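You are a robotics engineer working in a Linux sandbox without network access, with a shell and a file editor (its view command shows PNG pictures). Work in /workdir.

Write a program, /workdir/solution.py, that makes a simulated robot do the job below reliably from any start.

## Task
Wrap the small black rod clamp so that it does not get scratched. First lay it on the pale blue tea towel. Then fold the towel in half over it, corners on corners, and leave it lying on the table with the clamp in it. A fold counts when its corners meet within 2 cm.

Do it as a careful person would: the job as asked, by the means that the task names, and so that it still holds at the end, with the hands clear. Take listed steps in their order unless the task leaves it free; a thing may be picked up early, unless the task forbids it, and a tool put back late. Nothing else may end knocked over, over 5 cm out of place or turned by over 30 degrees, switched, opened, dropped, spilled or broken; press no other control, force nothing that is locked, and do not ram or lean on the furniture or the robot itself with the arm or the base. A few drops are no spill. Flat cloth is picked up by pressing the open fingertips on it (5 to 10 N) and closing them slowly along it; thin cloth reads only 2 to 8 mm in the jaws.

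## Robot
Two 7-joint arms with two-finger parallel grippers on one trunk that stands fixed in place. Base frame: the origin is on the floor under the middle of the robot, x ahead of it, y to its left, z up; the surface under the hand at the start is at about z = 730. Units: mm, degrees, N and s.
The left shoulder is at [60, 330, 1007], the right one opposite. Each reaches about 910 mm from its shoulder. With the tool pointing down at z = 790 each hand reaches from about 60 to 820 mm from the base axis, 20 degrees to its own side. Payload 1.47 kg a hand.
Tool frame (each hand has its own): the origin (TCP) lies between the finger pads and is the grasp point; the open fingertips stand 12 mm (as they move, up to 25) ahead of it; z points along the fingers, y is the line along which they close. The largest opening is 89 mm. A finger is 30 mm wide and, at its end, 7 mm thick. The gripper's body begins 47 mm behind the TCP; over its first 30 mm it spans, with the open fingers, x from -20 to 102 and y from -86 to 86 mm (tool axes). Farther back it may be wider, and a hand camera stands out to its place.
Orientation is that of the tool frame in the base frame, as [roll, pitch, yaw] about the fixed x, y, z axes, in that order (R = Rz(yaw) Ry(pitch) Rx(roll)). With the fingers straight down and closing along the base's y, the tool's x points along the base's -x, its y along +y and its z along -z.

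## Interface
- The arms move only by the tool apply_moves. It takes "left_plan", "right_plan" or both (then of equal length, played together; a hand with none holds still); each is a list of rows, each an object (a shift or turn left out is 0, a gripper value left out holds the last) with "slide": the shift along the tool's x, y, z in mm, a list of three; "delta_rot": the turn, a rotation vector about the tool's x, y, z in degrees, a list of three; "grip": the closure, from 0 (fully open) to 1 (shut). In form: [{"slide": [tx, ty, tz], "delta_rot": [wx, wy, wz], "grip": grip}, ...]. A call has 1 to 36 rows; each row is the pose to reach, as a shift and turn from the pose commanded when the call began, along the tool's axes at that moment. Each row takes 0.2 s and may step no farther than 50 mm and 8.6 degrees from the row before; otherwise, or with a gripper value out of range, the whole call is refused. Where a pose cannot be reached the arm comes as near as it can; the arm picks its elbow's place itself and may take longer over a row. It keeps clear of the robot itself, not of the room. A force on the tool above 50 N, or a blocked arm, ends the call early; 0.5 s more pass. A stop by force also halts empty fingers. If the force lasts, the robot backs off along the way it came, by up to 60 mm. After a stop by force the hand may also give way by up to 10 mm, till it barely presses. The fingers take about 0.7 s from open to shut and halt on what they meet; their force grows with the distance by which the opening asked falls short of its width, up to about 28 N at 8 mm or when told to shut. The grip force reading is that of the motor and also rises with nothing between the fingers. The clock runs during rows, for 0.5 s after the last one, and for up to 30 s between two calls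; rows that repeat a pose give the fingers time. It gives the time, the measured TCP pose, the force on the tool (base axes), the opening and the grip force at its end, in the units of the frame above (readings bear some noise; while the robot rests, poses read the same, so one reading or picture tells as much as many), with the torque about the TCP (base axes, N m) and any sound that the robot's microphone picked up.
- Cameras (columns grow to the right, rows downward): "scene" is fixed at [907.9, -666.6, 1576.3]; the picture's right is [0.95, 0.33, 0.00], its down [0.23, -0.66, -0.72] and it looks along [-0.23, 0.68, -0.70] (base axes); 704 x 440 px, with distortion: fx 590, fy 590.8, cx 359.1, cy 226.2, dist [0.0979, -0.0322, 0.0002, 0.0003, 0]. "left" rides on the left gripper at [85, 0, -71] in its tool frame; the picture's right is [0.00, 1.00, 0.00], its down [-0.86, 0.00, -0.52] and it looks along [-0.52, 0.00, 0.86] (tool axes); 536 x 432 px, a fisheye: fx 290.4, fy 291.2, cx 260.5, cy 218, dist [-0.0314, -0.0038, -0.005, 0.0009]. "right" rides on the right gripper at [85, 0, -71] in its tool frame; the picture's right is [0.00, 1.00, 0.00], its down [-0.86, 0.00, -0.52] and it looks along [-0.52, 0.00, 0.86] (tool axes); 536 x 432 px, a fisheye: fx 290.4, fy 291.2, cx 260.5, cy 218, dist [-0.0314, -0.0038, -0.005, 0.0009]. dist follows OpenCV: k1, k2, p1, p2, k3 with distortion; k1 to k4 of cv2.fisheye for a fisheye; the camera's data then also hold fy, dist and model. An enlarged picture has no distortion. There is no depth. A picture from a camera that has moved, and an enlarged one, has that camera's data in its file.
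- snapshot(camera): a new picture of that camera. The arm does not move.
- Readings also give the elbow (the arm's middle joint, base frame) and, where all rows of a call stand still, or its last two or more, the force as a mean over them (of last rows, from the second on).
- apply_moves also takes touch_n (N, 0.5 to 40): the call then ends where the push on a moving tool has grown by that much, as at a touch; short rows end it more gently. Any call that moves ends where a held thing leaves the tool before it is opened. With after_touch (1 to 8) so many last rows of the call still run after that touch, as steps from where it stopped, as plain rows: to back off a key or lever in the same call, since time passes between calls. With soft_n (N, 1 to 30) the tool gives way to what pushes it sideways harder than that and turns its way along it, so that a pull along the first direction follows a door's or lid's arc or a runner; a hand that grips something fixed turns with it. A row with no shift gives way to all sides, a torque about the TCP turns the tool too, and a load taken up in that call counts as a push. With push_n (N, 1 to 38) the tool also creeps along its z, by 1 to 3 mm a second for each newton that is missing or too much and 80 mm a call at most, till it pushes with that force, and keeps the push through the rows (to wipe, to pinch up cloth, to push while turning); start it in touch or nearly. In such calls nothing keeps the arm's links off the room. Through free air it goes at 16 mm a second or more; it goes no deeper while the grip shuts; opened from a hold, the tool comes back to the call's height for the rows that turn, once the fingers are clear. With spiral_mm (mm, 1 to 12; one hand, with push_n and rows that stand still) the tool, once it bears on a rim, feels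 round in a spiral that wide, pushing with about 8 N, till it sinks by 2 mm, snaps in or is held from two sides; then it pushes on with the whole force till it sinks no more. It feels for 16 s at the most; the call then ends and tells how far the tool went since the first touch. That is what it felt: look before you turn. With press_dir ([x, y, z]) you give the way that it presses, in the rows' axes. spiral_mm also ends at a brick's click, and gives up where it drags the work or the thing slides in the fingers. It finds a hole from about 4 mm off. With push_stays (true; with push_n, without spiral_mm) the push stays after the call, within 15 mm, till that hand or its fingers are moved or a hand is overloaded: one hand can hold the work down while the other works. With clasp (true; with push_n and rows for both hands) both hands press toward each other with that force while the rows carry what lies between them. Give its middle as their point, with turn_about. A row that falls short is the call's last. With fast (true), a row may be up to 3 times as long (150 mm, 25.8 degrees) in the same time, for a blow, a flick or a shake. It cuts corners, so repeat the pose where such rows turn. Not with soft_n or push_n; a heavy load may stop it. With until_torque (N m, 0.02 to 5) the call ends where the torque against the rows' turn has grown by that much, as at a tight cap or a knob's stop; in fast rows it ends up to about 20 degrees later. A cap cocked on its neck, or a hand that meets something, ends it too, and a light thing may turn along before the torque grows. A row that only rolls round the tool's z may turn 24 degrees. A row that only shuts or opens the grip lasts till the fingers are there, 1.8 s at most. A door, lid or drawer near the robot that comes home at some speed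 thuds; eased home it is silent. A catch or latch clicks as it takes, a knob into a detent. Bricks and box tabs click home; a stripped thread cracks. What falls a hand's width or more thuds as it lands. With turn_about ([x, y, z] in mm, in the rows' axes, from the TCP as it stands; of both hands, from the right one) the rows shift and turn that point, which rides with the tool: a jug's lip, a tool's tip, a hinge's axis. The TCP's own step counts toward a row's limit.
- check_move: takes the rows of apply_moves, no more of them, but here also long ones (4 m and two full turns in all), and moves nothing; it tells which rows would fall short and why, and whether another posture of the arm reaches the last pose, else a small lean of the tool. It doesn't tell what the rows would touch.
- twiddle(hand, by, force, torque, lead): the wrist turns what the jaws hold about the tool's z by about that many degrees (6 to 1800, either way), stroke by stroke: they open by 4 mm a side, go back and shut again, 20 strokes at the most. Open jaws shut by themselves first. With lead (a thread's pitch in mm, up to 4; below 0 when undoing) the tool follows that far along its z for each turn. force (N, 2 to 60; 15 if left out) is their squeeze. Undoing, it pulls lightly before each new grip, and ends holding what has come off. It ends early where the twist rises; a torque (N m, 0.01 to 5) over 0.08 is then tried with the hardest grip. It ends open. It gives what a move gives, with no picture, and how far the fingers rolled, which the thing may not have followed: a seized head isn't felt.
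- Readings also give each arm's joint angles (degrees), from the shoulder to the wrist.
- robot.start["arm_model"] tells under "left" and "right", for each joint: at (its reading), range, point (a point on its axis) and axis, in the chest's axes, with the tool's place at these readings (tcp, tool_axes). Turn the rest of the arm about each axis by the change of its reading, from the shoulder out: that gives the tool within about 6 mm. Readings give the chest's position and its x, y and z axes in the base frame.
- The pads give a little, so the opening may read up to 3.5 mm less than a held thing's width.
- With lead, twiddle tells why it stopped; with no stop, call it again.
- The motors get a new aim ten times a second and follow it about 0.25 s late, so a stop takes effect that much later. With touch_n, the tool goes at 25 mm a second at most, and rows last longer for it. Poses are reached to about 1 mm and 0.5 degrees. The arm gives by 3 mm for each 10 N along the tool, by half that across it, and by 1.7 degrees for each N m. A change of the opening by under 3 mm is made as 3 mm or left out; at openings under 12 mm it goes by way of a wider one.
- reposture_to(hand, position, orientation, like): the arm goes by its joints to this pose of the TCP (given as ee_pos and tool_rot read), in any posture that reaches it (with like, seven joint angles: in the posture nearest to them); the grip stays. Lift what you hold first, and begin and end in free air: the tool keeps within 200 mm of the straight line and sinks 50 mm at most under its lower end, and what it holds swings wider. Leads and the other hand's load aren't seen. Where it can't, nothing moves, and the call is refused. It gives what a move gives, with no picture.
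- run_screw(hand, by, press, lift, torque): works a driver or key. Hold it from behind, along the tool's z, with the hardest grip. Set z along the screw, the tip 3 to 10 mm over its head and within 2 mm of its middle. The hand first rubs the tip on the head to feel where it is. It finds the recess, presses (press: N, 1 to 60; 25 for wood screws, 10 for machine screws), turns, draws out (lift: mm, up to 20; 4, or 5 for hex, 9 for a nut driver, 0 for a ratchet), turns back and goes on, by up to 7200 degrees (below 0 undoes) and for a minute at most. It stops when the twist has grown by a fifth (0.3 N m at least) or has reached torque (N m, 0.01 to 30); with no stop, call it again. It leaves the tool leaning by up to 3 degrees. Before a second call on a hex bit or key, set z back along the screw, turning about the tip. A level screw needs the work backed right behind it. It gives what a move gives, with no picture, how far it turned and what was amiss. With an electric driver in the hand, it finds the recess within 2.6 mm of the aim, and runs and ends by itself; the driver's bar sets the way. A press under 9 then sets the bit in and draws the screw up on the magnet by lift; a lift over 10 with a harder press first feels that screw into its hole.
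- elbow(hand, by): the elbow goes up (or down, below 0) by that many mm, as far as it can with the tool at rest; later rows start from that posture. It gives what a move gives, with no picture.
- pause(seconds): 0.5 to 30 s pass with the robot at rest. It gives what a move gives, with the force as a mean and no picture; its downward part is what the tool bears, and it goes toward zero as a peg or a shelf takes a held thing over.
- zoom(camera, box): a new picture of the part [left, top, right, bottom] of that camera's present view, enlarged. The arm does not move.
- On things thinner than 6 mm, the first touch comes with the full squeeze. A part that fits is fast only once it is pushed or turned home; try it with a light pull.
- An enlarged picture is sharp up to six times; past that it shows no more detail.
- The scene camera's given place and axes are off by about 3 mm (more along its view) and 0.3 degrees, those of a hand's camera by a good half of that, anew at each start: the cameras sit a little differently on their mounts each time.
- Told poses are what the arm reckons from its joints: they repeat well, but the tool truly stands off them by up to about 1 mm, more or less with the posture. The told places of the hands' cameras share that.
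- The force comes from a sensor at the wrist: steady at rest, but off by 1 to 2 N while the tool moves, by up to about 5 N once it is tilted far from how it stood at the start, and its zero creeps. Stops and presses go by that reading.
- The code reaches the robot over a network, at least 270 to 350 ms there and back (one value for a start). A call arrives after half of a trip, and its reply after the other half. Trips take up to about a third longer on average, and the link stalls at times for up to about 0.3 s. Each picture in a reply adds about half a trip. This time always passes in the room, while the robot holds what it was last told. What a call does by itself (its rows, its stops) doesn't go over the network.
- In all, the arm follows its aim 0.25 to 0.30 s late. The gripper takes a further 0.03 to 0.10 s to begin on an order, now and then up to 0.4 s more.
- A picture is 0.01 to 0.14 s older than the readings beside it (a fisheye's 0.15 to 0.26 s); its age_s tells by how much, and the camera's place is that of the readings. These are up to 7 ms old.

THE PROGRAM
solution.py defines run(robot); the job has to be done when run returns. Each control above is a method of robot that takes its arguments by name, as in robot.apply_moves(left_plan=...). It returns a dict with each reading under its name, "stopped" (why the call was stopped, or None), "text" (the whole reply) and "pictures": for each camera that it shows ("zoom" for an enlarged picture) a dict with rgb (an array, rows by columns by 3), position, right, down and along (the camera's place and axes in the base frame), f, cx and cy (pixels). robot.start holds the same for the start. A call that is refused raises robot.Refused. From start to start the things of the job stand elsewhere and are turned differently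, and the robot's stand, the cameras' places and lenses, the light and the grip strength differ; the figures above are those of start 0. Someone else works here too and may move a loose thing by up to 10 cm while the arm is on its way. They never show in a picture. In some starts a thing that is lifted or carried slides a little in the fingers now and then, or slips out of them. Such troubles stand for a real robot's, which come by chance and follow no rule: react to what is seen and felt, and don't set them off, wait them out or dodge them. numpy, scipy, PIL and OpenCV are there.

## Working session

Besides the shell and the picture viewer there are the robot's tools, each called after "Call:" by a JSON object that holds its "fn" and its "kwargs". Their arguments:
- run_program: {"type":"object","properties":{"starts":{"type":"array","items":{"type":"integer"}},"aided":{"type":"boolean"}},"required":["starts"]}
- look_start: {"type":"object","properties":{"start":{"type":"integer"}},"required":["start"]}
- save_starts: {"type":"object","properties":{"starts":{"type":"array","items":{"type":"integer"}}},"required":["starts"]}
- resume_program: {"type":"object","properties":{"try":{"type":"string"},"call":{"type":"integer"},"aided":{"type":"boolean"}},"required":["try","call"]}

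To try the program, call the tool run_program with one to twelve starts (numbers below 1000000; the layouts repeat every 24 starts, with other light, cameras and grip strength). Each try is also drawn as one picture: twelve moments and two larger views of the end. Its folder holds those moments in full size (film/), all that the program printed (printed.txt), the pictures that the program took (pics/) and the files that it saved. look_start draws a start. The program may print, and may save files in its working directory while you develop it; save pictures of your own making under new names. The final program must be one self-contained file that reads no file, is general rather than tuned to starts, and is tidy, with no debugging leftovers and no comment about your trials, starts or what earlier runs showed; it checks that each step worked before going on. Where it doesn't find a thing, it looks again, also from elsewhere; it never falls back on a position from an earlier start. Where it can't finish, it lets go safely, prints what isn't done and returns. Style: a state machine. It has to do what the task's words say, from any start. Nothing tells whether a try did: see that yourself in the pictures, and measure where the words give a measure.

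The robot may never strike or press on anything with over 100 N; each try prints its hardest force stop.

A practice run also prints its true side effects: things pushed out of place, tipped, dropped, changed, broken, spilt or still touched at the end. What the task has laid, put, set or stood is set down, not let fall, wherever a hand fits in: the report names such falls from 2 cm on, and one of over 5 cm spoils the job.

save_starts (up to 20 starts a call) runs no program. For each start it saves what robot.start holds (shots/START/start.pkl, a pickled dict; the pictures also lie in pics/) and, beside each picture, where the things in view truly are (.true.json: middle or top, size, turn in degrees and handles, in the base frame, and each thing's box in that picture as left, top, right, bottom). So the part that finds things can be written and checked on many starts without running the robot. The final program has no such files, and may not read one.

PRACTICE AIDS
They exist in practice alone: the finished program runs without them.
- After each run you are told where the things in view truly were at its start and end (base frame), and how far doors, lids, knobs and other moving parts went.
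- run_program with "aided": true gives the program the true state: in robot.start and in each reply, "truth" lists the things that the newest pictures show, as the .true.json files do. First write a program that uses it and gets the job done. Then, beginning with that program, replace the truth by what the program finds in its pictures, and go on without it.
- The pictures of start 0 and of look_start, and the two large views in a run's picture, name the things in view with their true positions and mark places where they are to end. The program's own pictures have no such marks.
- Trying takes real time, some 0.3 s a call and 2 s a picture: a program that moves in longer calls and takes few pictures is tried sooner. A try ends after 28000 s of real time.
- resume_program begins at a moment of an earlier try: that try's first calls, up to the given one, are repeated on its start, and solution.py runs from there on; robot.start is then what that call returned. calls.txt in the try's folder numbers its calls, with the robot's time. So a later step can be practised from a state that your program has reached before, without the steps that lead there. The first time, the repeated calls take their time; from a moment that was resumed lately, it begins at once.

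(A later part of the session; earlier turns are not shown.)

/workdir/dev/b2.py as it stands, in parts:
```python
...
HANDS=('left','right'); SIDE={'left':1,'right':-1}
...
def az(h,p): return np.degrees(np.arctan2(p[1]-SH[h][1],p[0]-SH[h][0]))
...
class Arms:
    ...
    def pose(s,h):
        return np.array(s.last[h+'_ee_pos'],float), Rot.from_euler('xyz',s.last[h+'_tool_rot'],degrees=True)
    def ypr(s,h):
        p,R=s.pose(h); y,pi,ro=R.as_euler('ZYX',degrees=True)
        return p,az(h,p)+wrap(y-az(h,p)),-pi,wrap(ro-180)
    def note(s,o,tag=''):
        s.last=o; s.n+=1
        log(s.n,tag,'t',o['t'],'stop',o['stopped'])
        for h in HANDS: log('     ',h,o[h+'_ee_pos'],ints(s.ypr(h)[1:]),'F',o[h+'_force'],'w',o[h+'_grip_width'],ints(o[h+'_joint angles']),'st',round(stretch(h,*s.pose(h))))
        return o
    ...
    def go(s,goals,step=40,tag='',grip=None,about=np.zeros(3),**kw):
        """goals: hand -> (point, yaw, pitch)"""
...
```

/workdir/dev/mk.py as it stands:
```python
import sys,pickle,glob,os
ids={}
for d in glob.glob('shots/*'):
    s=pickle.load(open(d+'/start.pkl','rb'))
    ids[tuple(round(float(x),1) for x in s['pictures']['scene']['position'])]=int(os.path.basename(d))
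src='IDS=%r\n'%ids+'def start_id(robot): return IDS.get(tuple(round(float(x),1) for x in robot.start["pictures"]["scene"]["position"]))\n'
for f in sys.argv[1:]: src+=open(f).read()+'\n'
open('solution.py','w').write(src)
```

Call:
{"fn": "run_program", "kwargs": {"starts": [0,2,3,6,7,17,18,21], "aided": true}}

```text
start 0: the program ran to its end; ended at 89 s after 49 calls; force stops 0; side effects: none; picture: runs/023_start0/film.png
truly, at the start (base frame, mm): rod clamp middle [397.0, -37.0, 742.0], turned -14.0 degrees; tea towel middle [599.0, -51.0, 731.0], its own corners [[728.0, 129.0, 731.0], [430.0, 79.0, 731.0], [475.0, -222.0, 731.0], [773.0, -171.0, 731.0]], 100% lying open; tea table top top [715.0, 300.0, 730.0], turned -90.0 degrees; mug middle [443.0, 330.0, 777.0], turned -140.0 degrees; mug middle [623.0, 400.0, 777.0], turned -100.0 degrees; flask cup middle [900.0, 400.0, 962.0], turned -90.0 degrees; vacuum flask middle [900.0, 400.0, 856.0], turned -90.0 degrees; mug middle [473.0, 500.0, 777.0], turned 180.0 degrees
truly, at the end (base frame, mm): rod clamp middle [531.0, -51.0, 743.0], turned -81.0 degrees; tea towel middle [554.0, -53.0, 736.0], its own corners [[594.0, 104.0, 731.0], [593.0, 101.0, 733.0], [655.0, -174.0, 731.0], [640.0, -187.0, 731.0]], 52% lying open; tea table top top [715.0, 300.0, 730.0], turned -90.0 degrees; mug middle [443.0, 330.0, 777.0], turned -140.0 degrees; mug middle [623.0, 400.0, 777.0], turned -100.0 degrees; mug middle [473.0, 500.0, 777.0], turned 180.0 degrees
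{} [2.3, 2.0] moved 28,-29,-1|8,6,15 T 3 held -38,-36,9|-33,17,37 FOLD -24,-25,25|12,9,7 br -4,-5,1|18,9,0 tent -1,-3,0|18,9,0 END -1,-3,2|17,10,0

start 2: the program ran to its end; ended at 95 s after 49 calls; force stops 0; side effects: none; picture: runs/023_start2/film.png
truly, at the start (base frame, mm): rod clamp middle [347.0, 319.0, 742.0], turned 28.0 degrees; tea towel middle [549.0, -51.0, 731.0], its own corners [[678.0, 129.0, 731.0], [380.0, 79.0, 731.0], [425.0, -222.0, 731.0], [723.0, -171.0, 731.0]], 100% lying open; tea table top top [665.0, 300.0, 730.0], turned -90.0 degrees; mug middle [470.0, 369.0, 777.0], turned -140.0 degrees; mug middle [650.0, 439.0, 777.0], turned -100.0 degrees; mug middle [500.0, 539.0, 777.0], turned 180.0 degrees
truly, at the end (base frame, mm): rod clamp middle [531.0, -36.0, 743.0], turned -81.0 degrees; tea towel middle [555.0, -47.0, 736.0], its own corners [[597.0, 111.0, 731.0], [595.0, 105.0, 742.0], [653.0, -173.0, 731.0], [642.0, -182.0, 731.0]], 52% lying open; tea table top top [665.0, 300.0, 730.0], turned -90.0 degrees; mug middle [470.0, 369.0, 777.0], turned -140.0 degrees; mug middle [650.0, 439.0, 777.0], turned -100.0 degrees; vacuum flask middle [850.0, 400.0, 856.0], turned -90.0 degrees; mug middle [500.0, 539.0, 777.0], turned 180.0 degrees; flask cup middle [850.0, 400.0, 962.0], turned -90.0 degrees
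truly, parts that move: water cooler cold paddle turns from 0 (shut) to 22 (open) degrees: -0 at the start, -0 to -0 on the way, -0 at the end
{'dl': 8} [2.8, 2.4] moved 29,-29,-1|7,6,15 T 2 held -39,-36,9|-35,17,36 FOLD -25,-25,26|8,6,4 br -3,-5,1|13,7,1 tent -1,-3,1|13,7,1 END -3,-6,11|12,7,0

start 3: the program ran to its end; ended at 121 s after 64 calls; force stops 0; side effects: none; picture: runs/023_start3/film.png
truly, at the start (base frame, mm): rod clamp middle [763.0, 228.0, 742.0], turned 135.0 degrees; tea towel middle [649.0, -1.0, 731.0], its own corners [[778.0, 179.0, 731.0], [480.0, 129.0, 731.0], [525.0, -172.0, 731.0], [823.0, -121.0, 731.0]], 100% lying open; tea table top top [765.0, 350.0, 730.0], turned -90.0 degrees; mug middle [506.0, 380.0, 777.0], turned -140.0 degrees; mug middle [686.0, 450.0, 777.0], turned -100.0 degrees; mug middle [536.0, 550.0, 777.0], turned 180.0 degrees
truly, at the end (base frame, mm): rod clamp middle [532.0, -13.0, 743.0], turned 98.0 degrees; tea towel middle [554.0, -14.0, 736.0], its own corners [[598.0, 143.0, 731.0], [595.0, 138.0, 733.0], [645.0, -148.0, 731.0], [639.0, -150.0, 731.0]], 52% lying open; tea table top top [765.0, 350.0, 730.0], turned -90.0 degrees; mug middle [506.0, 380.0, 777.0], turned -140.0 degrees; mug middle [686.0, 450.0, 777.0], turned -100.0 degrees; mug middle [536.0, 550.0, 777.0], turned 180.0 degrees
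{'dl': 21} STOP over goal stopped in row 1 (left hand): the held thing left the tool; the comman
STOP lift stopped in row 4 (left hand): the held thing left the tool; the comman
[2.4, 2.0] moved 29,-28,-1|6,7,17 T 2 held -38,-33,10|-31,22,38 FOLD -24,-23,24|1,4,0 br -6,-7,1|8,3,0 tent -7,-8,0|7,2,0 END -4,-4,2|6,1,0

start 6: the program ran to its end; ended at 102 s after 57 calls; force stops 0; side effects: none; picture: runs/023_start6/film.png
truly, at the start (base frame, mm): rod clamp middle [436.0, 205.0, 742.0], turned 155.0 degrees; tea towel middle [549.0, -1.0, 731.0], its own corners [[678.0, 179.0, 731.0], [380.0, 129.0, 731.0], [425.0, -172.0, 731.0], [723.0, -121.0, 731.0]], 100% lying open; tea table top top [665.0, 350.0, 730.0], turned -90.0 degrees; mug middle [569.0, 380.0, 777.0], turned -140.0 degrees; mug middle [599.0, 550.0, 777.0], turned 180.0 degrees; mug middle [749.0, 450.0, 777.0], turned -100.0 degrees; flask cup middle [850.0, 450.0, 962.0], turned -90.0 degrees; vacuum flask middle [850.0, 450.0, 856.0], turned -90.0 degrees
truly, at the end (base frame, mm): rod clamp middle [532.0, 1.0, 743.0], turned 98.0 degrees; tea towel middle [556.0, -2.0, 736.0], its own corners [[602.0, 163.0, 731.0], [602.0, 157.0, 734.0], [649.0, -133.0, 731.0], [642.0, -135.0, 731.0]], 52% lying open; tea table top top [665.0, 350.0, 730.0], turned -90.0 degrees; mug middle [569.0, 380.0, 777.0], turned -140.0 degrees; mug middle [749.0, 450.0, 777.0], turned -100.0 degrees; mug middle [599.0, 550.0, 777.0], turned 180.0 degrees; vacuum flask middle [850.0, 450.0, 856.0], turned -90.0 degrees; flask cup middle [850.0, 450.0, 962.0], turned -90.0 degrees
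truly, parts that move: water cooler cold paddle turns from 0 (shut) to 22 (open) degrees: -0 at the start, -0 to -0 on the way, -0 at the end
{'dl': 18, 'back': 1} STOP lift stopped in row 4 (left hand): the held thing left the tool; the comman
[2.8, 2.5] moved 29,-28,-1|9,7,15 T 1 held -37,-35,7|-37,14,37 FOLD -20,-26,25|3,2,4 br -1,-6,1|8,1,1 tent 0,-4,0|8,1,1 END -1,-6,3|7,1,0

start 7: the program ran to its end; ended at 103 s after 55 calls; force stops 0; side effects: none; picture: runs/023_start7/film.png
truly, at the start (base frame, mm): rod clamp middle [550.0, 234.0, 742.0], turned -143.0 degrees; tea towel middle [649.0, -1.0, 731.0], its own corners [[778.0, 179.0, 731.0], [480.0, 129.0, 731.0], [525.0, -172.0, 731.0], [823.0, -121.0, 731.0]], 100% lying open; tea table top top [765.0, 350.0, 730.0], turned -90.0 degrees; mug middle [640.0, 380.0, 777.0], turned -140.0 degrees
truly, at the end (base frame, mm): rod clamp middle [532.0, -18.0, 743.0], turned 98.0 degrees; tea towel middle [556.0, -18.0, 735.0], its own corners [[599.0, 137.0, 731.0], [595.0, 136.0, 733.0], [656.0, -139.0, 731.0], [640.0, -153.0, 731.0]], 52% lying open; tea table top top [765.0, 350.0, 730.0], turned -90.0 degrees; mug middle [640.0, 380.0, 777.0], turned -140.0 degrees; mug middle [820.0, 450.0, 777.0], turned -100.0 degrees; mug middle [670.0, 550.0, 777.0], turned 180.0 degrees
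{'dl': 14, 'pn': 3, 'so': 15} [2.4, 2.0] moved 29,-29,-1|7,8,15 T 3 held -41,-34,8|-36,18,36 FOLD -28,-23,24|12,10,2 br -7,-3,1|18,11,0 tent -5,0,1|18,11,0 END -4,0,2|18,11,0

start 17: the program ran to its end; ended at 109 s after 56 calls; force stops 0; side effects: none; picture: runs/023_start17/film.png
truly, at the start (base frame, mm): rod clamp middle [441.0, 254.0, 742.0], turned 114.0 degrees; tea towel middle [599.0, -51.0, 731.0], its own corners [[728.0, 129.0, 731.0], [430.0, 79.0, 731.0], [475.0, -222.0, 731.0], [773.0, -171.0, 731.0]], 100% lying open; tea table top top [715.0, 300.0, 730.0], turned -90.0 degrees; mug middle [520.0, 447.0, 777.0], turned -140.0 degrees; water cooler cold paddle middle [835.0, -595.0, 801.0], turned to -0.0 degrees (shut 0.0, open 22.0)
truly, at the end (base frame, mm): rod clamp middle [532.0, -55.0, 743.0], turned 99.0 degrees; tea towel middle [553.0, -53.0, 736.0], its own corners [[604.0, 108.0, 731.0], [600.0, 105.0, 738.0], [640.0, -184.0, 739.0], [638.0, -191.0, 731.0]], 52% lying open; tea table top top [715.0, 300.0, 730.0], turned -90.0 degrees; mug middle [520.0, 447.0, 777.0], turned -140.0 degrees; mug middle [700.0, 517.0, 777.0], turned -100.0 degrees; vacuum flask middle [900.0, 400.0, 856.0], turned -90.0 degrees
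truly, parts that move: water cooler cold paddle turns from 0 (shut) to 22 (open) degrees: -0 at the start, -0 to -0 on the way, -0 at the end
{'mode': 'h', 'dl': 55} [2.9, 2.0] moved 29,-29,-1|3,1,9 T 2 held -43,-31,9|-29,23,37 FOLD -31,-21,23|-2,11,18 regrip 2.0 up -36,-25,68|2,7,8 down -7,-6,26|2,7,8 END -4,-2,7|3,7,8

start 18: the program ran to its end; ended at 111 s after 64 calls; force stops 0; side effects: none; picture: runs/023_start18/film.png
truly, at the start (base frame, mm): rod clamp middle [361.0, 236.0, 742.0], turned -93.0 degrees; tea towel middle [549.0, -51.0, 731.0], its own corners [[678.0, 129.0, 731.0], [380.0, 79.0, 731.0], [425.0, -222.0, 731.0], [723.0, -171.0, 731.0]], 100% lying open; tea table top top [665.0, 300.0, 730.0], turned -90.0 degrees; flask cup middle [850.0, 400.0, 962.0], turned -90.0 degrees; mug middle [470.0, 431.0, 777.0], turned -140.0 degrees; vacuum flask middle [850.0, 400.0, 856.0], turned -90.0 degrees; mug middle [650.0, 501.0, 777.0], turned -100.0 degrees; mug middle [500.0, 601.0, 777.0], turned 180.0 degrees
truly, at the end (base frame, mm): rod clamp middle [531.0, -46.0, 743.0], turned -81.0 degrees; tea towel middle [556.0, -45.0, 736.0], its own corners [[599.0, 118.0, 731.0], [598.0, 115.0, 739.0], [655.0, -172.0, 731.0], [645.0, -177.0, 731.0]], 52% lying open; tea table top top [665.0, 300.0, 730.0], turned -90.0 degrees; mug middle [470.0, 431.0, 777.0], turned -140.0 degrees; vacuum flask middle [850.0, 400.0, 856.0], turned -90.0 degrees; mug middle [650.0, 501.0, 777.0], turned -100.0 degrees; flask cup middle [850.0, 400.0, 962.0], turned -90.0 degrees
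truly, parts that move: water cooler cold paddle turns from 0 (shut) to 22 (open) degrees: -0 at the start, -0 to -0 on the way, -0 at the end
{'mode': 'h', 'dl': 45} STOP over goal stopped in row 7 (left hand): the held thing left the tool; the comman
[2.3, 1.9] moved 29,-29,-1|7,6,16 T 1 held -40,-36,9|-36,15,35 FOLD -25,-32,26|1,0,3 regrip 1.9 up -30,-38,72|9,-1,0 down -5,-5,27|11,3,0 END -1,-3,8|11,3,0

start 21: the program ran to its end; ended at 113 s after 57 calls; force stops 0; side effects: none; picture: runs/023_start21/film.png
truly, at the start (base frame, mm): rod clamp middle [680.0, 387.0, 742.0], turned 13.0 degrees; tea towel middle [549.0, -51.0, 731.0], its own corners [[678.0, 129.0, 731.0], [380.0, 79.0, 731.0], [425.0, -222.0, 731.0], [723.0, -171.0, 731.0]], 100% lying open; tea table top top [665.0, 300.0, 730.0], turned -90.0 degrees; mug middle [500.0, 589.0, 777.0], turned 180.0 degrees; mug middle [470.0, 418.0, 777.0], turned -140.0 degrees; mug middle [650.0, 489.0, 777.0], turned -100.0 degrees; kettle switch middle [674.0, 682.0, 768.0], turned to 0.0 degrees (shut 0.0, open 14.0)
truly, at the end (base frame, mm): tea towel middle [560.0, -50.0, 736.0], its own corners [[606.0, 113.0, 731.0], [608.0, 109.0, 733.0], [656.0, -176.0, 731.0], [643.0, -185.0, 731.0]], 53% lying open; tea table top top [665.0, 300.0, 730.0], turned -90.0 degrees; mug middle [470.0, 418.0, 777.0], turned -140.0 degrees; mug middle [650.0, 489.0, 777.0], turned -100.0 degrees; vacuum flask middle [850.0, 400.0, 856.0], turned -90.0 degrees; flask cup middle [850.0, 400.0, 962.0], turned -90.0 degrees
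truly, parts that move: kettle switch turns from 0 (shut) to 14 (open) degrees: 0 at the start, 0 to 0 on the way, 0 at the end; kettle lid turns from 0 (shut) to 82 (open) degrees: -0 at the start, -0 to -0 on the way, -0 at the end
{'mode': 'h', 'dl': 65} [2.4, 1.9] moved 28,-29,-1|7,5,15 T 4 held -40,-34,9|-35,18,40 FOLD -29,-20,24|11,8,3 regrip 1.9 up -32,-26,67|14,8,0 down -4,-7,26|14,7,0 END 1,-4,2|14,7,0
```

```bash
cd /workdir && ls runs/023_start0/pics | head -8 && cat runs/023_start0/pics/$(ls runs/023_start0/pics | grep json | sed -n 5p) | head -c 900; echo; ls shots/0 shots/0/pics; nproc; for d in runs/021_start* runs/023_start*; do echo $(basename $d) $(grep -o "bottom moved.*" $d/log.txt); done | tr '\n' ';'; python3 - <<'EOF'
import pickle,json,glob,cv2,scipy,numpy as np
s=pickle.load(open('shots/0/start.pkl','rb')); print(list(s.keys())); print({k:(v.shape if hasattr(v,'shape') else v) for k,v in s['pictures']['left'].items()})
z=pickle.load(open('runs/023_start0/cl.pkl','rb')); print({k:(v.shape if hasattr(v,'shape') else v) for k,v in z.items()}); print(cv2.__version__,scipy.__version__,np.__version__)
EOF
```

```text
000_left.json
000_left.png
000_right.json
000_right.png
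000_scene.json
000_scene.png
005_scene.json
005_scene.png
{"position": [907.9, -666.6, 1576.3], "right": [0.9451, 0.3268, 0.0], "down": [0.2282, -0.6599, -0.7158], "along": [-0.234, 0.6765, -0.6983], "f": 590.0, "cx": 359.1, "cy": 226.2, "fy": 590.8, "dist": [0.0979, -0.0322, 0.0002, 0.0003, 0], "model": "radial", "age_s": 0.055}
shots/0:
pics
start.pkl

shots/0/pics:
000_left.json
000_left.png
000_left.true.json
000_right.json
000_right.png
000_right.true.json
000_scene.json
000_scene.png
000_scene.true.json
2
021_start0 bottom moved -3,1,0|10,3,0;021_start12 bottom moved -4,2,0|13,5,0;021_start14 bottom moved -3,1,0|12,6,0;021_start17 bottom moved -2,0,0|12,5,0;021_start2 bottom moved 3,-1,0|0,0,0;021_start21 bottom moved -6,2,0|15,8,0;021_start3 bottom moved -3,1,0|16,9,0;021_start4 bottom moved -3,1,0|10,4,0;021_start6 bottom moved -2,0,0|9,3,0;021_start7 bottom moved -3,1,0|12,3,0;023_start0 bottom moved 1,0,0|6,3,0;023_start17 bottom moved 7,-4,0|-2,-1,0;023_start18 bottom moved 2,0,0|9,5,0;023_start2 bottom moved 1,0,0|9,3,0;023_start21 bottom moved 3,-1,0|8,4,0;023_start3 bottom moved 3,-1,0|3,0,0;023_start6 bottom moved -1,1,0|12,5,0;023_start7 bottom moved 2,-1,0|9,5,0;['stopped', 'text', 't', 'left_ee_pos', 'left_tool_rot', 'left_force', 'left_wrist_torque', 'left_grip_width', 'left_gripper_force', 'left_joint angles', 'left_elbow', 'right_ee_pos', 'right_tool_rot', 'right_force', 'right_wrist_torque', 'right_grip_width', 'right_gripper_force', 'right_joint angles', 'right_elbow', 'chest position', 'chest axes', 'pictures', 'arm_model']
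{'position': (3,), 'right': (3,), 'down': (3,), 'along': (3,), 'f': 290.4, 'cx': 260.5, 'cy': 218.0, 'fy': 291.2, 'dist': (4,), 'model': 'fisheye', 'age_s': 0.183, 'rgb': (432, 536, 3)}
{'position': (3,), 'right': (3,), 'down': (3,), 'along': (3,), 'f': 346.5, 'cx': 134.7, 'cy': 367.7, 'age_s': 0.197, 'rgb': (536, 536, 3)}
4.12.0 1.16.1 2.3.5
```

```bash
cd /workdir && cat > dev/e15.py <<'EOF'
def run(robot):
    A=Arms(robot); data={}
    def shot(tag,cams):
        for c in cams:
            o=robot.snapshot(camera=c); data[tag+'_'+c]=dict(o['pictures'][c],truth=o['truth'],poses={h:(o[h+'_ee_pos'],o[h+'_tool_rot']) for h in HANDS})
    A.go({h:(np.r_[A.pose(h)[0][:2],1050],*A.ypr(h)[1:]) for h in HANDS},tag='up')
    A.go({'left':([430,330,1060],-160,0),'right':([430,-330,1060],160,0)},tag='out')
    for k in HANDS: A.note(robot.reposture_to(hand=k,position=[430,330*SIDE[k],1060],orientation=[180,0,0],like=[-40,10,45,125,-10,70,0]),'home')
    A.go({'left':([510,260,1070],0,25),'right':([510,-200,1070],0,25)},tag='survey')
    shot('survey',['scene','left','right'])
    T=data['survey_left']['truth']+data['survey_right']['truth']
    p=np.array([t for t in T if t['name']=='rod clamp'][0]['centre'])
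    A.go({'left':(np.r_[p[:2]-[30,0],930],0,15),'right':([400,-380,1060],0,0)},tag='over'); shot('over',['left'])
    k=[t for t in data['over_left']['truth'] if t['name']=='rod clamp'][0]; p=np.array(k['centre']); a=az('left',p); y=a+(k['yaw']-a+90)%180-90
    A.go({'left':(np.r_[p[:2],850],y,10 if p[0]>650 else 0)},grip=0.3,tag='near'); shot('near',['left'])
    pic=robot.zoom(camera='left',box=[160,130,360,330])['pictures']['zoom']; data['zoom_left']=dict(pic,truth=data['near_left']['truth'])
    pickle.dump(data,open('data.pkl','wb'))
EOF
python3 dev/mk.py dev/b2.py dev/e15.py
```

```text
(no output)
```

Call:
{"fn": "run_program", "kwargs": {"starts": [1,2,3,5,8,11,13,15,20,21,22,23], "aided": true}}

```text
start 1: the program crashed; ended at 13 s after 6 calls; force stops 0; side effects: none; picture: runs/024_start1/film.png
truly, at the start (base frame, mm): rod clamp middle [620.0, 289.0, 742.0], turned 91.0 degrees; tea towel middle [599.0, -101.0, 731.0], its own corners [[728.0, 79.0, 731.0], [430.0, 29.0, 731.0], [475.0, -272.0, 731.0], [773.0, -221.0, 731.0]], 100% lying open; tea table top top [715.0, 250.0, 730.0], turned -90.0 degrees; mug middle [520.0, 400.0, 777.0], turned -140.0 degrees; mug middle [700.0, 470.0, 777.0], turned -100.0 degrees; mug middle [550.0, 570.0, 777.0], turned 180.0 degrees; flask cup middle [900.0, 350.0, 962.0], turned -90.0 degrees; vacuum flask middle [900.0, 350.0, 856.0], turned -90.0 degrees
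truly, at the end (base frame, mm): rod clamp middle [620.0, 289.0, 742.0], turned 91.0 degrees; tea towel middle [599.0, -101.0, 731.0], its own corners [[728.0, 79.0, 731.0], [430.0, 29.0, 731.0], [475.0, -272.0, 731.0], [773.0, -221.0, 731.0]], 100% lying open; tea table top top [715.0, 250.0, 730.0], turned -90.0 degrees; mug middle [520.0, 400.0, 777.0], turned -140.0 degrees; flask cup middle [900.0, 350.0, 962.0], turned -90.0 degrees; mug middle [700.0, 470.0, 777.0], turned -100.0 degrees; mug middle [550.0, 570.0, 777.0], turned 180.0 degrees
Traceback (most recent call last):
  File "solution.py", line 104, in run
    shot('survey',['scene','left','right'])
    ~~~~^^^^^^^^^^^^^^^^^^^^^^^^^^^^^^^^^^^
  File "solution.py", line 99, in shot
    o=robot.snapshot(camera=c); data[tag+'_'+c]=dict(o['pictures'][c],truth=o['truth'],poses={h:(o[h+'_ee_pos'],o[h+'_tool_rot']) for h in HANDS})
                                                                                                 ~^^^^^^^^^^^^^
KeyError: 'left_ee_pos'

start 2: the program crashed; ended at 13 s after 6 calls; force stops 0; side effects: none; picture: runs/024_start2/film.png
truly, at the start (base frame, mm): rod clamp middle [347.0, 319.0, 742.0], turned 28.0 degrees; tea towel middle [549.0, -51.0, 731.0], its own corners [[678.0, 129.0, 731.0], [380.0, 79.0, 731.0], [425.0, -222.0, 731.0], [723.0, -171.0, 731.0]], 100% lying open; tea table top top [665.0, 300.0, 730.0], turned -90.0 degrees; mug middle [470.0, 369.0, 777.0], turned -140.0 degrees; mug middle [650.0, 439.0, 777.0], turned -100.0 degrees; mug middle [500.0, 539.0, 777.0], turned 180.0 degrees
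truly, at the end (base frame, mm): rod clamp middle [347.0, 319.0, 742.0], turned 28.0 degrees; tea towel middle [549.0, -51.0, 731.0], its own corners [[678.0, 129.0, 731.0], [380.0, 79.0, 731.0], [425.0, -222.0, 731.0], [723.0, -171.0, 731.0]], 100% lying open; tea table top top [665.0, 300.0, 730.0], turned -90.0 degrees; mug middle [470.0, 369.0, 777.0], turned -140.0 degrees; flask cup middle [850.0, 400.0, 962.0], turned -90.0 degrees; mug middle [650.0, 439.0, 777.0], turned -100.0 degrees; mug middle [500.0, 539.0, 777.0], turned 180.0 degrees; vacuum flask middle [850.0, 400.0, 856.0], turned -90.0 degrees
Traceback (most recent call last):
  File "solution.py", line 104, in run
    shot('survey',['scene','left','right'])
    ~~~~^^^^^^^^^^^^^^^^^^^^^^^^^^^^^^^^^^^
  File "solution.py", line 99, in shot
    o=robot.snapshot(camera=c); data[tag+'_'+c]=dict(o['pictures'][c],truth=o['truth'],poses={h:(o[h+'_ee_pos'],o[h+'_tool_rot']) for h in HANDS})
                                                                                                 ~^^^^^^^^^^^^^
KeyError: 'left_ee_pos'

start 3: the program crashed; ended at 13 s after 6 calls; force stops 0; side effects: none; picture: runs/024_start3/film.png
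truly, at the start (base frame, mm): rod clamp middle [763.0, 228.0, 742.0], turned 135.0 degrees; tea towel middle [649.0, -1.0, 731.0], its own corners [[778.0, 179.0, 731.0], [480.0, 129.0, 731.0], [525.0, -172.0, 731.0], [823.0, -121.0, 731.0]], 100% lying open; tea table top top [765.0, 350.0, 730.0], turned -90.0 degrees; mug middle [506.0, 380.0, 777.0], turned -140.0 degrees; mug middle [686.0, 450.0, 777.0], turned -100.0 degrees; mug middle [536.0, 550.0, 777.0], turned 180.0 degrees
truly, at the end (base frame, mm): rod clamp middle [763.0, 228.0, 742.0], turned 135.0 degrees; tea towel middle [649.0, -1.0, 731.0], its own corners [[778.0, 179.0, 731.0], [480.0, 129.0, 731.0], [525.0, -172.0, 731.0], [823.0, -121.0, 731.0]], 100% lying open; tea table top top [765.0, 350.0, 730.0], turned -90.0 degrees; mug middle [506.0, 380.0, 777.0], turned -140.0 degrees; mug middle [686.0, 450.0, 777.0], turned -100.0 degrees; mug middle [536.0, 550.0, 777.0], turned 180.0 degrees
Traceback (most recent call last):
  File "solution.py", line 104, in run
    shot('survey',['scene','left','right'])
    ~~~~^^^^^^^^^^^^^^^^^^^^^^^^^^^^^^^^^^^
  File "solution.py", line 99, in shot
    o=robot.snapshot(camera=c); data[tag+'_'+c]=dict(o['pictures'][c],truth=o['truth'],poses={h:(o[h+'_ee_pos'],o[h+'_tool_rot']) for h in HANDS})
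                                                                                                 ~^^^^^^^^^^^^^
KeyError: 'left_ee_pos'

start 5: the program crashed; ended at 23 s after 7 calls; force stops 0; side effects: none; picture: runs/024_start5/film.png
truly, at the start (base frame, mm): rod clamp middle [700.0, 269.0, 742.0], turned -41.0 degrees; tea towel middle [599.0, -1.0, 731.0], its own corners [[728.0, 179.0, 731.0], [430.0, 129.0, 731.0], [475.0, -172.0, 731.0], [773.0, -121.0, 731.0]], 100% lying open; tea table top top [715.0, 350.0, 730.0], turned -90.0 degrees; mug middle [632.0, 550.0, 777.0], turned 180.0 degrees
truly, at the end (base frame, mm): rod clamp middle [700.0, 269.0, 742.0], turned -41.0 degrees; tea towel middle [599.0, -1.0, 731.0], its own corners [[728.0, 179.0, 731.0], [430.0, 129.0, 731.0], [475.0, -172.0, 731.0], [773.0, -121.0, 731.0]], 100% lying open; tea table top top [715.0, 350.0, 730.0], turned -90.0 degrees; mug middle [602.0, 380.0, 777.0], turned -140.0 degrees; mug middle [632.0, 550.0, 777.0], turned 180.0 degrees; flask cup middle [900.0, 450.0, 962.0], turned -90.0 degrees
Traceback (most recent call last):
  File "solution.py", line 104, in run
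    shot('survey',['scene','left','right'])
    ~~~~^^^^^^^^^^^^^^^^^^^^^^^^^^^^^^^^^^^
  File "solution.py", line 99, in shot
    o=robot.snapshot(camera=c); data[tag+'_'+c]=dict(o['pictures'][c],truth=o['truth'],poses={h:(o[h+'_ee_pos'],o[h+'_tool_rot']) for h in HANDS})
                                                                                                 ~^^^^^^^^^^^^^
KeyError: 'left_ee_pos'

start 8: the program crashed; ended at 4 s after 3 calls; force stops 0; side effects: none; picture: runs/024_start8/film.png
truly, at the start (base frame, mm): rod clamp middle [372.0, 387.0, 742.0], turned -91.0 degrees; tea towel middle [599.0, -1.0, 731.0], its own corners [[728.0, 179.0, 731.0], [430.0, 129.0, 731.0], [475.0, -172.0, 731.0], [773.0, -121.0, 731.0]], 100% lying open; tea table top top [715.0, 350.0, 730.0], turned -90.0 degrees; mug middle [520.0, 421.0, 777.0], turned -140.0 degrees; mug middle [700.0, 491.0, 777.0], turned -100.0 degrees; mug middle [550.0, 591.0, 777.0], turned 180.0 degrees; flask cup middle [900.0, 450.0, 962.0], turned -90.0 degrees; vacuum flask middle [900.0, 450.0, 856.0], turned -90.0 degrees
truly, at the end (base frame, mm): rod clamp middle [372.0, 387.0, 742.0], turned -91.0 degrees; tea towel middle [599.0, -1.0, 731.0], its own corners [[728.0, 179.0, 731.0], [430.0, 129.0, 731.0], [475.0, -172.0, 731.0], [773.0, -121.0, 731.0]], 100% lying open; tea table top top [715.0, 350.0, 730.0], turned -90.0 degrees; mug middle [520.0, 421.0, 777.0], turned -140.0 degrees; mug middle [700.0, 491.0, 777.0], turned -100.0 degrees; mug middle [550.0, 591.0, 777.0], turned 180.0 degrees; flask cup middle [900.0, 450.0, 962.0], turned -90.0 degrees; vacuum flask middle [900.0, 450.0, 856.0], turned -90.0 degrees
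Traceback (most recent call last):
  File "solution.py", line 101, in run
    A.go({'left':([430,330,1060],-160,0),'right':([430,-330,1060],160,0)},tag='out')
    ~~~~^^^^^^^^^^^^^^^^^^^^^^^^^^^^^^^^^^^^^^^^^^^^^^^^^^^^^^^^^^^^^^^^^^^^^^^^^^^^
  File "solution.py", line 60, in go
    return s.play(ways,tag,**kw)
           ~~~~~~^^^^^^^^^^^^^^^
  File "solution.py", line 41, in play
    o=s.note(s.r.apply_moves(**{h+'_plan':s.rows(h,w[i:i+36]) for h,w in ways.items()},**kw),tag)
             ~~~~~~~~~~~~~~~^^^^^^^^^^^^^^^^^^^^^^^^^^^^^^^^^^^^^^^^^^^^^^^^^^^^^^^^^^^^^^^^
Refused: row 1 steps farther than a row can; nothing moved

start 11: the program crashed; ended at 14 s after 6 calls; force stops 0; side effects: none; picture: runs/024_start11/film.png
truly, at the start (base frame, mm): rod clamp middle [455.0, 461.0, 742.0], turned 152.0 degrees; tea towel middle [649.0, -51.0, 731.0], its own corners [[778.0, 129.0, 731.0], [480.0, 79.0, 731.0], [525.0, -222.0, 731.0], [823.0, -171.0, 731.0]], 100% lying open; tea table top top [765.0, 300.0, 730.0], turned -90.0 degrees; mug middle [570.0, 419.0, 777.0], turned -140.0 degrees
truly, at the end (base frame, mm): rod clamp middle [455.0, 461.0, 742.0], turned 152.0 degrees; tea towel middle [649.0, -51.0, 731.0], its own corners [[778.0, 129.0, 731.0], [480.0, 79.0, 731.0], [525.0, -222.0, 731.0], [823.0, -171.0, 731.0]], 100% lying open; tea table top top [765.0, 300.0, 730.0], turned -90.0 degrees; mug middle [570.0, 419.0, 777.0], turned -140.0 degrees
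Traceback (most recent call last):
  File "solution.py", line 104, in run
    shot('survey',['scene','left','right'])
    ~~~~^^^^^^^^^^^^^^^^^^^^^^^^^^^^^^^^^^^
  File "solution.py", line 99, in shot
    o=robot.snapshot(camera=c); data[tag+'_'+c]=dict(o['pictures'][c],truth=o['truth'],poses={h:(o[h+'_ee_pos'],o[h+'_tool_rot']) for h in HANDS})
                                                                                                 ~^^^^^^^^^^^^^
KeyError: 'left_ee_pos'

start 13: the program crashed; ended at 13 s after 6 calls; force stops 0; side effects: none; picture: runs/024_start13/film.png
truly, at the start (base frame, mm): rod clamp middle [401.0, 284.0, 742.0], turned -1.0 degrees; tea towel middle [599.0, -51.0, 731.0], its own corners [[728.0, 129.0, 731.0], [430.0, 79.0, 731.0], [475.0, -222.0, 731.0], [773.0, -171.0, 731.0]], 100% lying open; tea table top top [715.0, 300.0, 730.0], turned -90.0 degrees; mug middle [520.0, 299.0, 777.0], turned -140.0 degrees; mug middle [550.0, 469.0, 777.0], turned 180.0 degrees; mug middle [700.0, 369.0, 777.0], turned -100.0 degrees
truly, at the end (base frame, mm): rod clamp middle [401.0, 284.0, 742.0], turned -1.0 degrees; tea towel middle [599.0, -51.0, 731.0], its own corners [[728.0, 129.0, 731.0], [430.0, 79.0, 731.0], [475.0, -222.0, 731.0], [773.0, -171.0, 731.0]], 100% lying open; tea table top top [715.0, 300.0, 730.0], turned -90.0 degrees; mug middle [520.0, 299.0, 777.0], turned -140.0 degrees; mug middle [550.0, 469.0, 777.0], turned 180.0 degrees; mug middle [700.0, 369.0, 777.0], turned -100.0 degrees; flask cup middle [900.0, 400.0, 962.0], turned -90.0 degrees
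Traceback (most recent call last):
  File "solution.py", line 104, in run
    shot('survey',['scene','left','right'])
    ~~~~^^^^^^^^^^^^^^^^^^^^^^^^^^^^^^^^^^^
  File "solution.py", line 99, in shot
    o=robot.snapshot(camera=c); data[tag+'_'+c]=dict(o['pictures'][c],truth=o['truth'],poses={h:(o[h+'_ee_pos'],o[h+'_tool_rot']) for h in HANDS})
                                                                                                 ~^^^^^^^^^^^^^
KeyError: 'left_ee_pos'

start 15: the program crashed; ended at 24 s after 7 calls; force stops 0; side effects: none; picture: runs/024_start15/film.png
truly, at the start (base frame, mm): rod clamp middle [690.0, 260.0, 742.0], turned -171.0 degrees; tea towel middle [599.0, -101.0, 731.0], its own corners [[728.0, 79.0, 731.0], [430.0, 29.0, 731.0], [475.0, -272.0, 731.0], [773.0, -221.0, 731.0]], 100% lying open; tea table top top [715.0, 250.0, 730.0], turned -90.0 degrees; kettle switch middle [724.0, 632.0, 768.0], turned to 0.0 degrees (shut 0.0, open 14.0); mug middle [550.0, 506.0, 777.0], turned 180.0 degrees; kettle lid middle [821.0, 684.0, 945.0], turned to -0.0 degrees (shut 0.0, open 82.0); kettle middle [820.0, 656.0, 844.0], turned -90.0 degrees; kettle base middle [820.0, 688.0, 741.0], turned -90.0 degrees; mug middle [700.0, 405.0, 777.0], turned -100.0 degrees; mug middle [520.0, 335.0, 777.0], turned -140.0 degrees
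truly, at the end (base frame, mm): rod clamp middle [690.0, 260.0, 742.0], turned -171.0 degrees; tea towel middle [599.0, -101.0, 731.0], its own corners [[728.0, 79.0, 731.0], [430.0, 29.0, 731.0], [475.0, -272.0, 731.0], [773.0, -221.0, 731.0]], 100% lying open; tea table top top [715.0, 250.0, 730.0], turned -90.0 degrees; mug middle [520.0, 335.0, 777.0], turned -140.0 degrees; mug middle [700.0, 405.0, 777.0], turned -100.0 degrees; mug middle [550.0, 506.0, 777.0], turned 180.0 degrees; flask cup middle [900.0, 350.0, 962.0], turned -90.0 degrees
truly, parts that move: kettle switch turns from 0 (shut) to 14 (open) degrees: 0 at the start, 0 to 0 on the way, 0 at the end; kettle lid turns from 0 (shut) to 82 (open) degrees: -0 at the start, -0 to -0 on the way, -0 at the end
Traceback (most recent call last):
  File "solution.py", line 104, in run
    shot('survey',['scene','left','right'])
    ~~~~^^^^^^^^^^^^^^^^^^^^^^^^^^^^^^^^^^^
  File "solution.py", line 99, in shot
    o=robot.snapshot(camera=c); data[tag+'_'+c]=dict(o['pictures'][c],truth=o['truth'],poses={h:(o[h+'_ee_pos'],o[h+'_tool_rot']) for h in HANDS})
                                                                                                 ~^^^^^^^^^^^^^
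KeyError: 'left_ee_pos'

start 20: the program crashed; ended at 13 s after 6 calls; force stops 0; side effects: none; picture: runs/024_start20/film.png
truly, at the start (base frame, mm): rod clamp middle [308.0, 137.0, 742.0], turned 114.0 degrees; tea towel middle [549.0, -101.0, 731.0], its own corners [[678.0, 79.0, 731.0], [380.0, 29.0, 731.0], [425.0, -272.0, 731.0], [723.0, -221.0, 731.0]], 100% lying open; tea table top top [665.0, 250.0, 730.0], turned -90.0 degrees; mug middle [470.0, 250.0, 777.0], turned -140.0 degrees; mug middle [650.0, 320.0, 777.0], turned -100.0 degrees; mug middle [500.0, 421.0, 777.0], turned 180.0 degrees; flask cup middle [850.0, 350.0, 962.0], turned -90.0 degrees; vacuum flask middle [850.0, 350.0, 856.0], turned -90.0 degrees
truly, at the end (base frame, mm): rod clamp middle [308.0, 137.0, 742.0], turned 114.0 degrees; tea towel middle [549.0, -101.0, 731.0], its own corners [[678.0, 79.0, 731.0], [380.0, 29.0, 731.0], [425.0, -272.0, 731.0], [723.0, -221.0, 731.0]], 100% lying open; tea table top top [665.0, 250.0, 730.0], turned -90.0 degrees; mug middle [470.0, 250.0, 777.0], turned -140.0 degrees; mug middle [650.0, 320.0, 777.0], turned -100.0 degrees; mug middle [500.0, 421.0, 777.0], turned 180.0 degrees; flask cup middle [850.0, 350.0, 962.0], turned -90.0 degrees; vacuum flask middle [850.0, 350.0, 856.0], turned -90.0 degrees
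Traceback (most recent call last):
  File "solution.py", line 104, in run
    shot('survey',['scene','left','right'])
    ~~~~^^^^^^^^^^^^^^^^^^^^^^^^^^^^^^^^^^^
  File "solution.py", line 99, in shot
    o=robot.snapshot(camera=c); data[tag+'_'+c]=dict(o['pictures'][c],truth=o['truth'],poses={h:(o[h+'_ee_pos'],o[h+'_tool_rot']) for h in HANDS})
                                                                                                 ~^^^^^^^^^^^^^
KeyError: 'left_ee_pos'

start 21: the program crashed; ended at 23 s after 7 calls; force stops 0; side effects: none; picture: runs/024_start21/film.png
truly, at the start (base frame, mm): rod clamp middle [680.0, 387.0, 742.0], turned 13.0 degrees; tea towel middle [549.0, -51.0, 731.0], its own corners [[678.0, 129.0, 731.0], [380.0, 79.0, 731.0], [425.0, -222.0, 731.0], [723.0, -171.0, 731.0]], 100% lying open; tea table top top [665.0, 300.0, 730.0], turned -90.0 degrees; mug middle [500.0, 589.0, 777.0], turned 180.0 degrees; mug middle [470.0, 418.0, 777.0], turned -140.0 degrees; mug middle [650.0, 489.0, 777.0], turned -100.0 degrees; kettle switch middle [674.0, 682.0, 768.0], turned to 0.0 degrees (shut 0.0, open 14.0)
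truly, at the end (base frame, mm): rod clamp middle [680.0, 387.0, 742.0], turned 13.0 degrees; tea towel middle [549.0, -51.0, 731.0], its own corners [[678.0, 129.0, 731.0], [380.0, 79.0, 731.0], [425.0, -222.0, 731.0], [723.0, -171.0, 731.0]], 100% lying open; tea table top top [665.0, 300.0, 730.0], turned -90.0 degrees; mug middle [470.0, 418.0, 777.0], turned -140.0 degrees; flask cup middle [850.0, 400.0, 962.0], turned -90.0 degrees; mug middle [650.0, 489.0, 777.0], turned -100.0 degrees; vacuum flask middle [850.0, 400.0, 856.0], turned -90.0 degrees; mug middle [500.0, 589.0, 777.0], turned 180.0 degrees
truly, parts that move: kettle switch turns from 0 (shut) to 14 (open) degrees: 0 at the start, 0 to 0 on the way, 0 at the end
Traceback (most recent call last):
  File "solution.py", line 104, in run
    shot('survey',['scene','left','right'])
    ~~~~^^^^^^^^^^^^^^^^^^^^^^^^^^^^^^^^^^^
  File "solution.py", line 99, in shot
    o=robot.snapshot(camera=c); data[tag+'_'+c]=dict(o['pictures'][c],truth=o['truth'],poses={h:(o[h+'_ee_pos'],o[h+'_tool_rot']) for h in HANDS})
                                                                                                 ~^^^^^^^^^^^^^
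KeyError: 'left_ee_pos'

start 22: the program crashed; ended at 14 s after 6 calls; force stops 0; side effects: none; picture: runs/024_start22/film.png
truly, at the start (base frame, mm): rod clamp middle [579.0, 348.0, 742.0], turned -166.0 degrees; tea towel middle [599.0, -1.0, 731.0], its own corners [[728.0, 179.0, 731.0], [430.0, 129.0, 731.0], [475.0, -171.0, 731.0], [773.0, -121.0, 731.0]], 100% lying open; tea table top top [715.0, 350.0, 730.0], turned -90.0 degrees; mug middle [459.0, 380.0, 777.0], turned -140.0 degrees; mug middle [489.0, 550.0, 777.0], turned 180.0 degrees; mug middle [639.0, 450.0, 777.0], turned -100.0 degrees
truly, at the end (base frame, mm): rod clamp middle [579.0, 348.0, 742.0], turned -166.0 degrees; tea towel middle [599.0, -1.0, 731.0], its own corners [[728.0, 179.0, 731.0], [430.0, 129.0, 731.0], [475.0, -171.0, 731.0], [773.0, -121.0, 731.0]], 100% lying open; tea table top top [715.0, 350.0, 730.0], turned -90.0 degrees; mug middle [459.0, 380.0, 777.0], turned -140.0 degrees; mug middle [639.0, 450.0, 777.0], turned -100.0 degrees; mug middle [489.0, 550.0, 777.0], turned 180.0 degrees; flask cup middle [900.0, 450.0, 962.0], turned -90.0 degrees
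Traceback (most recent call last):
  File "solution.py", line 104, in run
    shot('survey',['scene','left','right'])
    ~~~~^^^^^^^^^^^^^^^^^^^^^^^^^^^^^^^^^^^
  File "solution.py", line 99, in shot
    o=robot.snapshot(camera=c); data[tag+'_'+c]=dict(o['pictures'][c],truth=o['truth'],poses={h:(o[h+'_ee_pos'],o[h+'_tool_rot']) for h in HANDS})
                                                                                                 ~^^^^^^^^^^^^^
KeyError: 'left_ee_pos'

start 23: the program crashed; ended at 22 s after 7 calls; force stops 0; side effects: none; picture: runs/024_start23/film.png
truly, at the start (base frame, mm): rod clamp middle [751.0, 379.0, 742.0], turned 54.0 degrees; tea towel middle [599.0, -51.0, 731.0], its own corners [[728.0, 129.0, 731.0], [430.0, 79.0, 731.0], [475.0, -222.0, 731.0], [773.0, -171.0, 731.0]], 100% lying open; tea table top top [715.0, 300.0, 730.0], turned -90.0 degrees; mug middle [550.0, 583.0, 777.0], turned 180.0 degrees; mug middle [520.0, 412.0, 777.0], turned -140.0 degrees
truly, at the end (base frame, mm): rod clamp middle [751.0, 379.0, 742.0], turned 54.0 degrees; tea towel middle [599.0, -51.0, 731.0], its own corners [[728.0, 129.0, 731.0], [430.0, 79.0, 731.0], [475.0, -222.0, 731.0], [773.0, -171.0, 731.0]], 100% lying open; tea table top top [715.0, 300.0, 730.0], turned -90.0 degrees; mug middle [520.0, 412.0, 777.0], turned -140.0 degrees; mug middle [700.0, 482.0, 777.0], turned -100.0 degrees; flask cup middle [900.0, 400.0, 962.0], turned -90.0 degrees; mug middle [550.0, 583.0, 777.0], turned 180.0 degrees
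Traceback (most recent call last):
  File "solution.py", line 104, in run
    shot('survey',['scene','left','right'])
    ~~~~^^^^^^^^^^^^^^^^^^^^^^^^^^^^^^^^^^^
  File "solution.py", line 99, in shot
    o=robot.snapshot(camera=c); data[tag+'_'+c]=dict(o['pictures'][c],truth=o['truth'],poses={h:(o[h+'_ee_pos'],o[h+'_tool_rot']) for h in HANDS})
                                                                                                 ~^^^^^^^^^^^^^
KeyError: 'left_ee_pos'
```

```bash
cd /workdir && cat runs/024_start8/log.txt | cut -c1-150; python3 - <<'EOF'
import pickle
for k in range(24):
    s=pickle.load(open(f'shots/{k}/start.pkl','rb')); print(k,[[round(x) for x in s[h+'_ee_pos']] for h in ('left','right')],[round(x) for x in s['left_joint angles']],[round(x) for x in s['right_joint angles']],round(s['chest position'][2]))
EOF
grep -A2 -E "^[0-9]+ (out|home)" runs/024_start5/log.txt | cut -c1-140
```

```text
1 up t 1.4 stop None
      left [534.5, 341.9, 1050.1] [180, 0, 0] F [0.0, 0.3, -0.1] w 88.8 [99, -38, -77, 102, -37, 88, -153] st 493
      right [503.1, -97.5, 1049.5] [180, 0, 0] F [-0.1, 0.2, -0.1] w 88.8 [6, 4, 23, 99, -2, 77, -151] st 514
2 out t 3.7 stop None
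      left [519.3, 341.3, 1050.2] [131, -1, 0] F [0.0, 0.2, 0.1] w 88.8 [140, -99, -31, 100, -92, 149, -176] st 481
      right [492.2, -132.6, 1051.1] [177, 0, 0] F [0.0, 0.1, 0.1] w 88.8 [3, -1, 21, 104, 0, 76, -152] st 493
0 [[605, 151, 951], [469, -266, 958]] [-25, 31, 55, 92, -27, 71, -145] [84, -28, -66, 128, -28, 67, -148] 1007
1 [[485, 224, 930], [564, -251, 946]] [99, -24, -79, 126, -27, 62, -145] [-59, 34, 81, 108, -35, 71, -146] 1007
2 [[428, 176, 1012], [440, -145, 992]] [39, -16, -15, 125, -4, 70, -154] [84, -17, -52, 123, -14, 68, -142] 1007
3 [[479, 238, 935], [431, -169, 1008]] [73, -11, -58, 128, -11, 58, -159] [83, -24, -51, 124, -19, 72, -140] 1007
4 [[485, 225, 1005], [425, -184, 1024]] [94, -26, -69, 118, -25, 74, -145] [82, -28, -50, 124, -21, 76, -139] 1007
5 [[322, 633, 1040], [556, -195, 964]] [-57, -15, 7, 121, 2, 75, 129] [-53, 41, 88, 104, -42, 78, -135] 1007
6 [[475, 244, 967], [438, -149, 1004]] [90, -28, -69, 125, -28, 68, -146] [83, -18, -52, 122, -15, 70, -142] 1007
7 [[400, 232, 1036], [448, -116, 1005]] [37, -26, -17, 129, -7, 76, -157] [32, -6, -3, 118, 0, 69, -151] 1007
8 [[535, 342, 967], [504, -97, 987]] [99, -42, -83, 113, -42, 78, -150] [6, 6, 23, 107, -2, 67, -150] 1007
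9 [[405, 224, 1040], [428, -176, 1008]] [50, -26, -27, 127, -12, 77, -152] [82, -25, -51, 125, -20, 73, -140] 1007
10 [[440, 141, 1040], [496, -300, 987]] [40, -11, -13, 116, -2, 74, -152] [82, -23, -70, 120, -23, 70, -157] 1007
11 [[420, 196, 1027], [579, -222, 946]] [38, -19, -16, 126, -5, 73, -155] [-52, 42, 83, 102, -44, 76, -139] 1007
12 [[400, 234, 1040], [433, -162, 1016]] [50, -28, -27, 128, -13, 78, -152] [83, -22, -51, 122, -18, 73, -140] 1007
13 [[426, 181, 1020], [425, -184, 1009]] [39, -17, -15, 125, -4, 72, -154] [82, -27, -50, 126, -22, 74, -139] 1007
14 [[434, 160, 1036], [470, -197, 977]] [40, -14, -14, 120, -3, 74, -153] [77, -14, -55, 123, -12, 65, -152] 1007
15 [[522, 749, 946], [560, -201, 961]] [-38, 32, -6, 77, 3, 71, 136] [-53, 41, 87, 104, -42, 78, -136] 1007
16 [[349, 606, 1002], [520, -202, 987]] [-40, -14, -3, 126, -1, 68, 137] [-66, 27, 94, 111, -29, 73, -143] 1007
17 [[432, 165, 1016], [610, -252, 960]] [39, -14, -14, 123, -4, 71, -153] [-50, 44, 80, 94, -45, 80, -144] 1007
18 [[583, 262, 992], [436, -155, 1020]] [123, -34, -98, 98, -34, 78, -149] [83, -20, -51, 120, -16, 73, -141] 1007
19 [[466, 171, 1029], [562, -288, 933]] [73, -12, -47, 116, -10, 73, -151] [114, -44, -92, 110, -46, 75, -143] 1007
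20 [[503, 205, 953], [553, -263, 979]] [10, -1, 6, 120, 0, 60, -164] [114, -38, -88, 107, -39, 78, -144] 1007
21 [[323, 632, 1040], [587, -205, 946]] [-57, -15, 7, 121, 2, 75, 129] [-48, 44, 82, 99, -45, 78, -137] 1007
22 [[427, 279, 1013], [455, -83, 1030]] [30, -22, -19, 130, -7, 71, -165] [28, -2, 4, 109, 0, 73, -148] 1007
23 [[327, 628, 988], [433, -164, 1030]] [-20, -16, -26, 128, -7, 66, 138] [83, -23, -50, 120, -18, 76, -140] 1007
2 out t 9.4 stop None
      left [406.4, 396.5, 1057.3] [-86, 0, 0] F [-0.1, -0.1, -0.1] w 88.8 [0, -25, -8, 126, -4, 79, -94] st 407
      right [456.5, -300.4, 1057.4] [165, 0, 0] F [-0.5, 0.6, -0.5] w 88.8 [-92, 45, 122, 116, -37, 91, -127] st 438
3 out t 12.2 stop None
      left [430.1, 330.0, 1059.9] [-160, 0, 0] F [0.0, 0.0, 0.1] w 88.8 [16, -22, -13, 123, -5, 79, -155] st 419
      right [429.9, -330.1, 1060.1] [160, 0, 0] F [0.2, 0.4, -0.3] w 88.8 [-100, 49, 127, 120, -38, 94, -124] st 420
4 home t 16.2 stop None
      left [430.0, 330.1, 1059.8] [0, 0, 0] F [0.1, -0.1, 0.1] w 88.8 [-17, -22, 14, 123, 6, 79, -5] st 420
      right [430.3, -329.9, 1060.0] [160, 0, 0] F [-0.1, 0.5, -0.3] w 88.8 [-100, 49, 126, 120, -38, 94, -124] st 421
5 home t 20.2 stop None
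      left [430.0, 330.0, 1059.8] [0, 0, 0] F [0.0, -0.1, 0.1] w 88.8 [-17, -22, 14, 123, 6, 79, -5] st 420
      right [430.0, -329.4, 1059.9] [0, 0, 0] F [0.0, -0.2, -0.2] w 88.8 [-19, -22, 16, 123, 6, 79, -6] st 420
```

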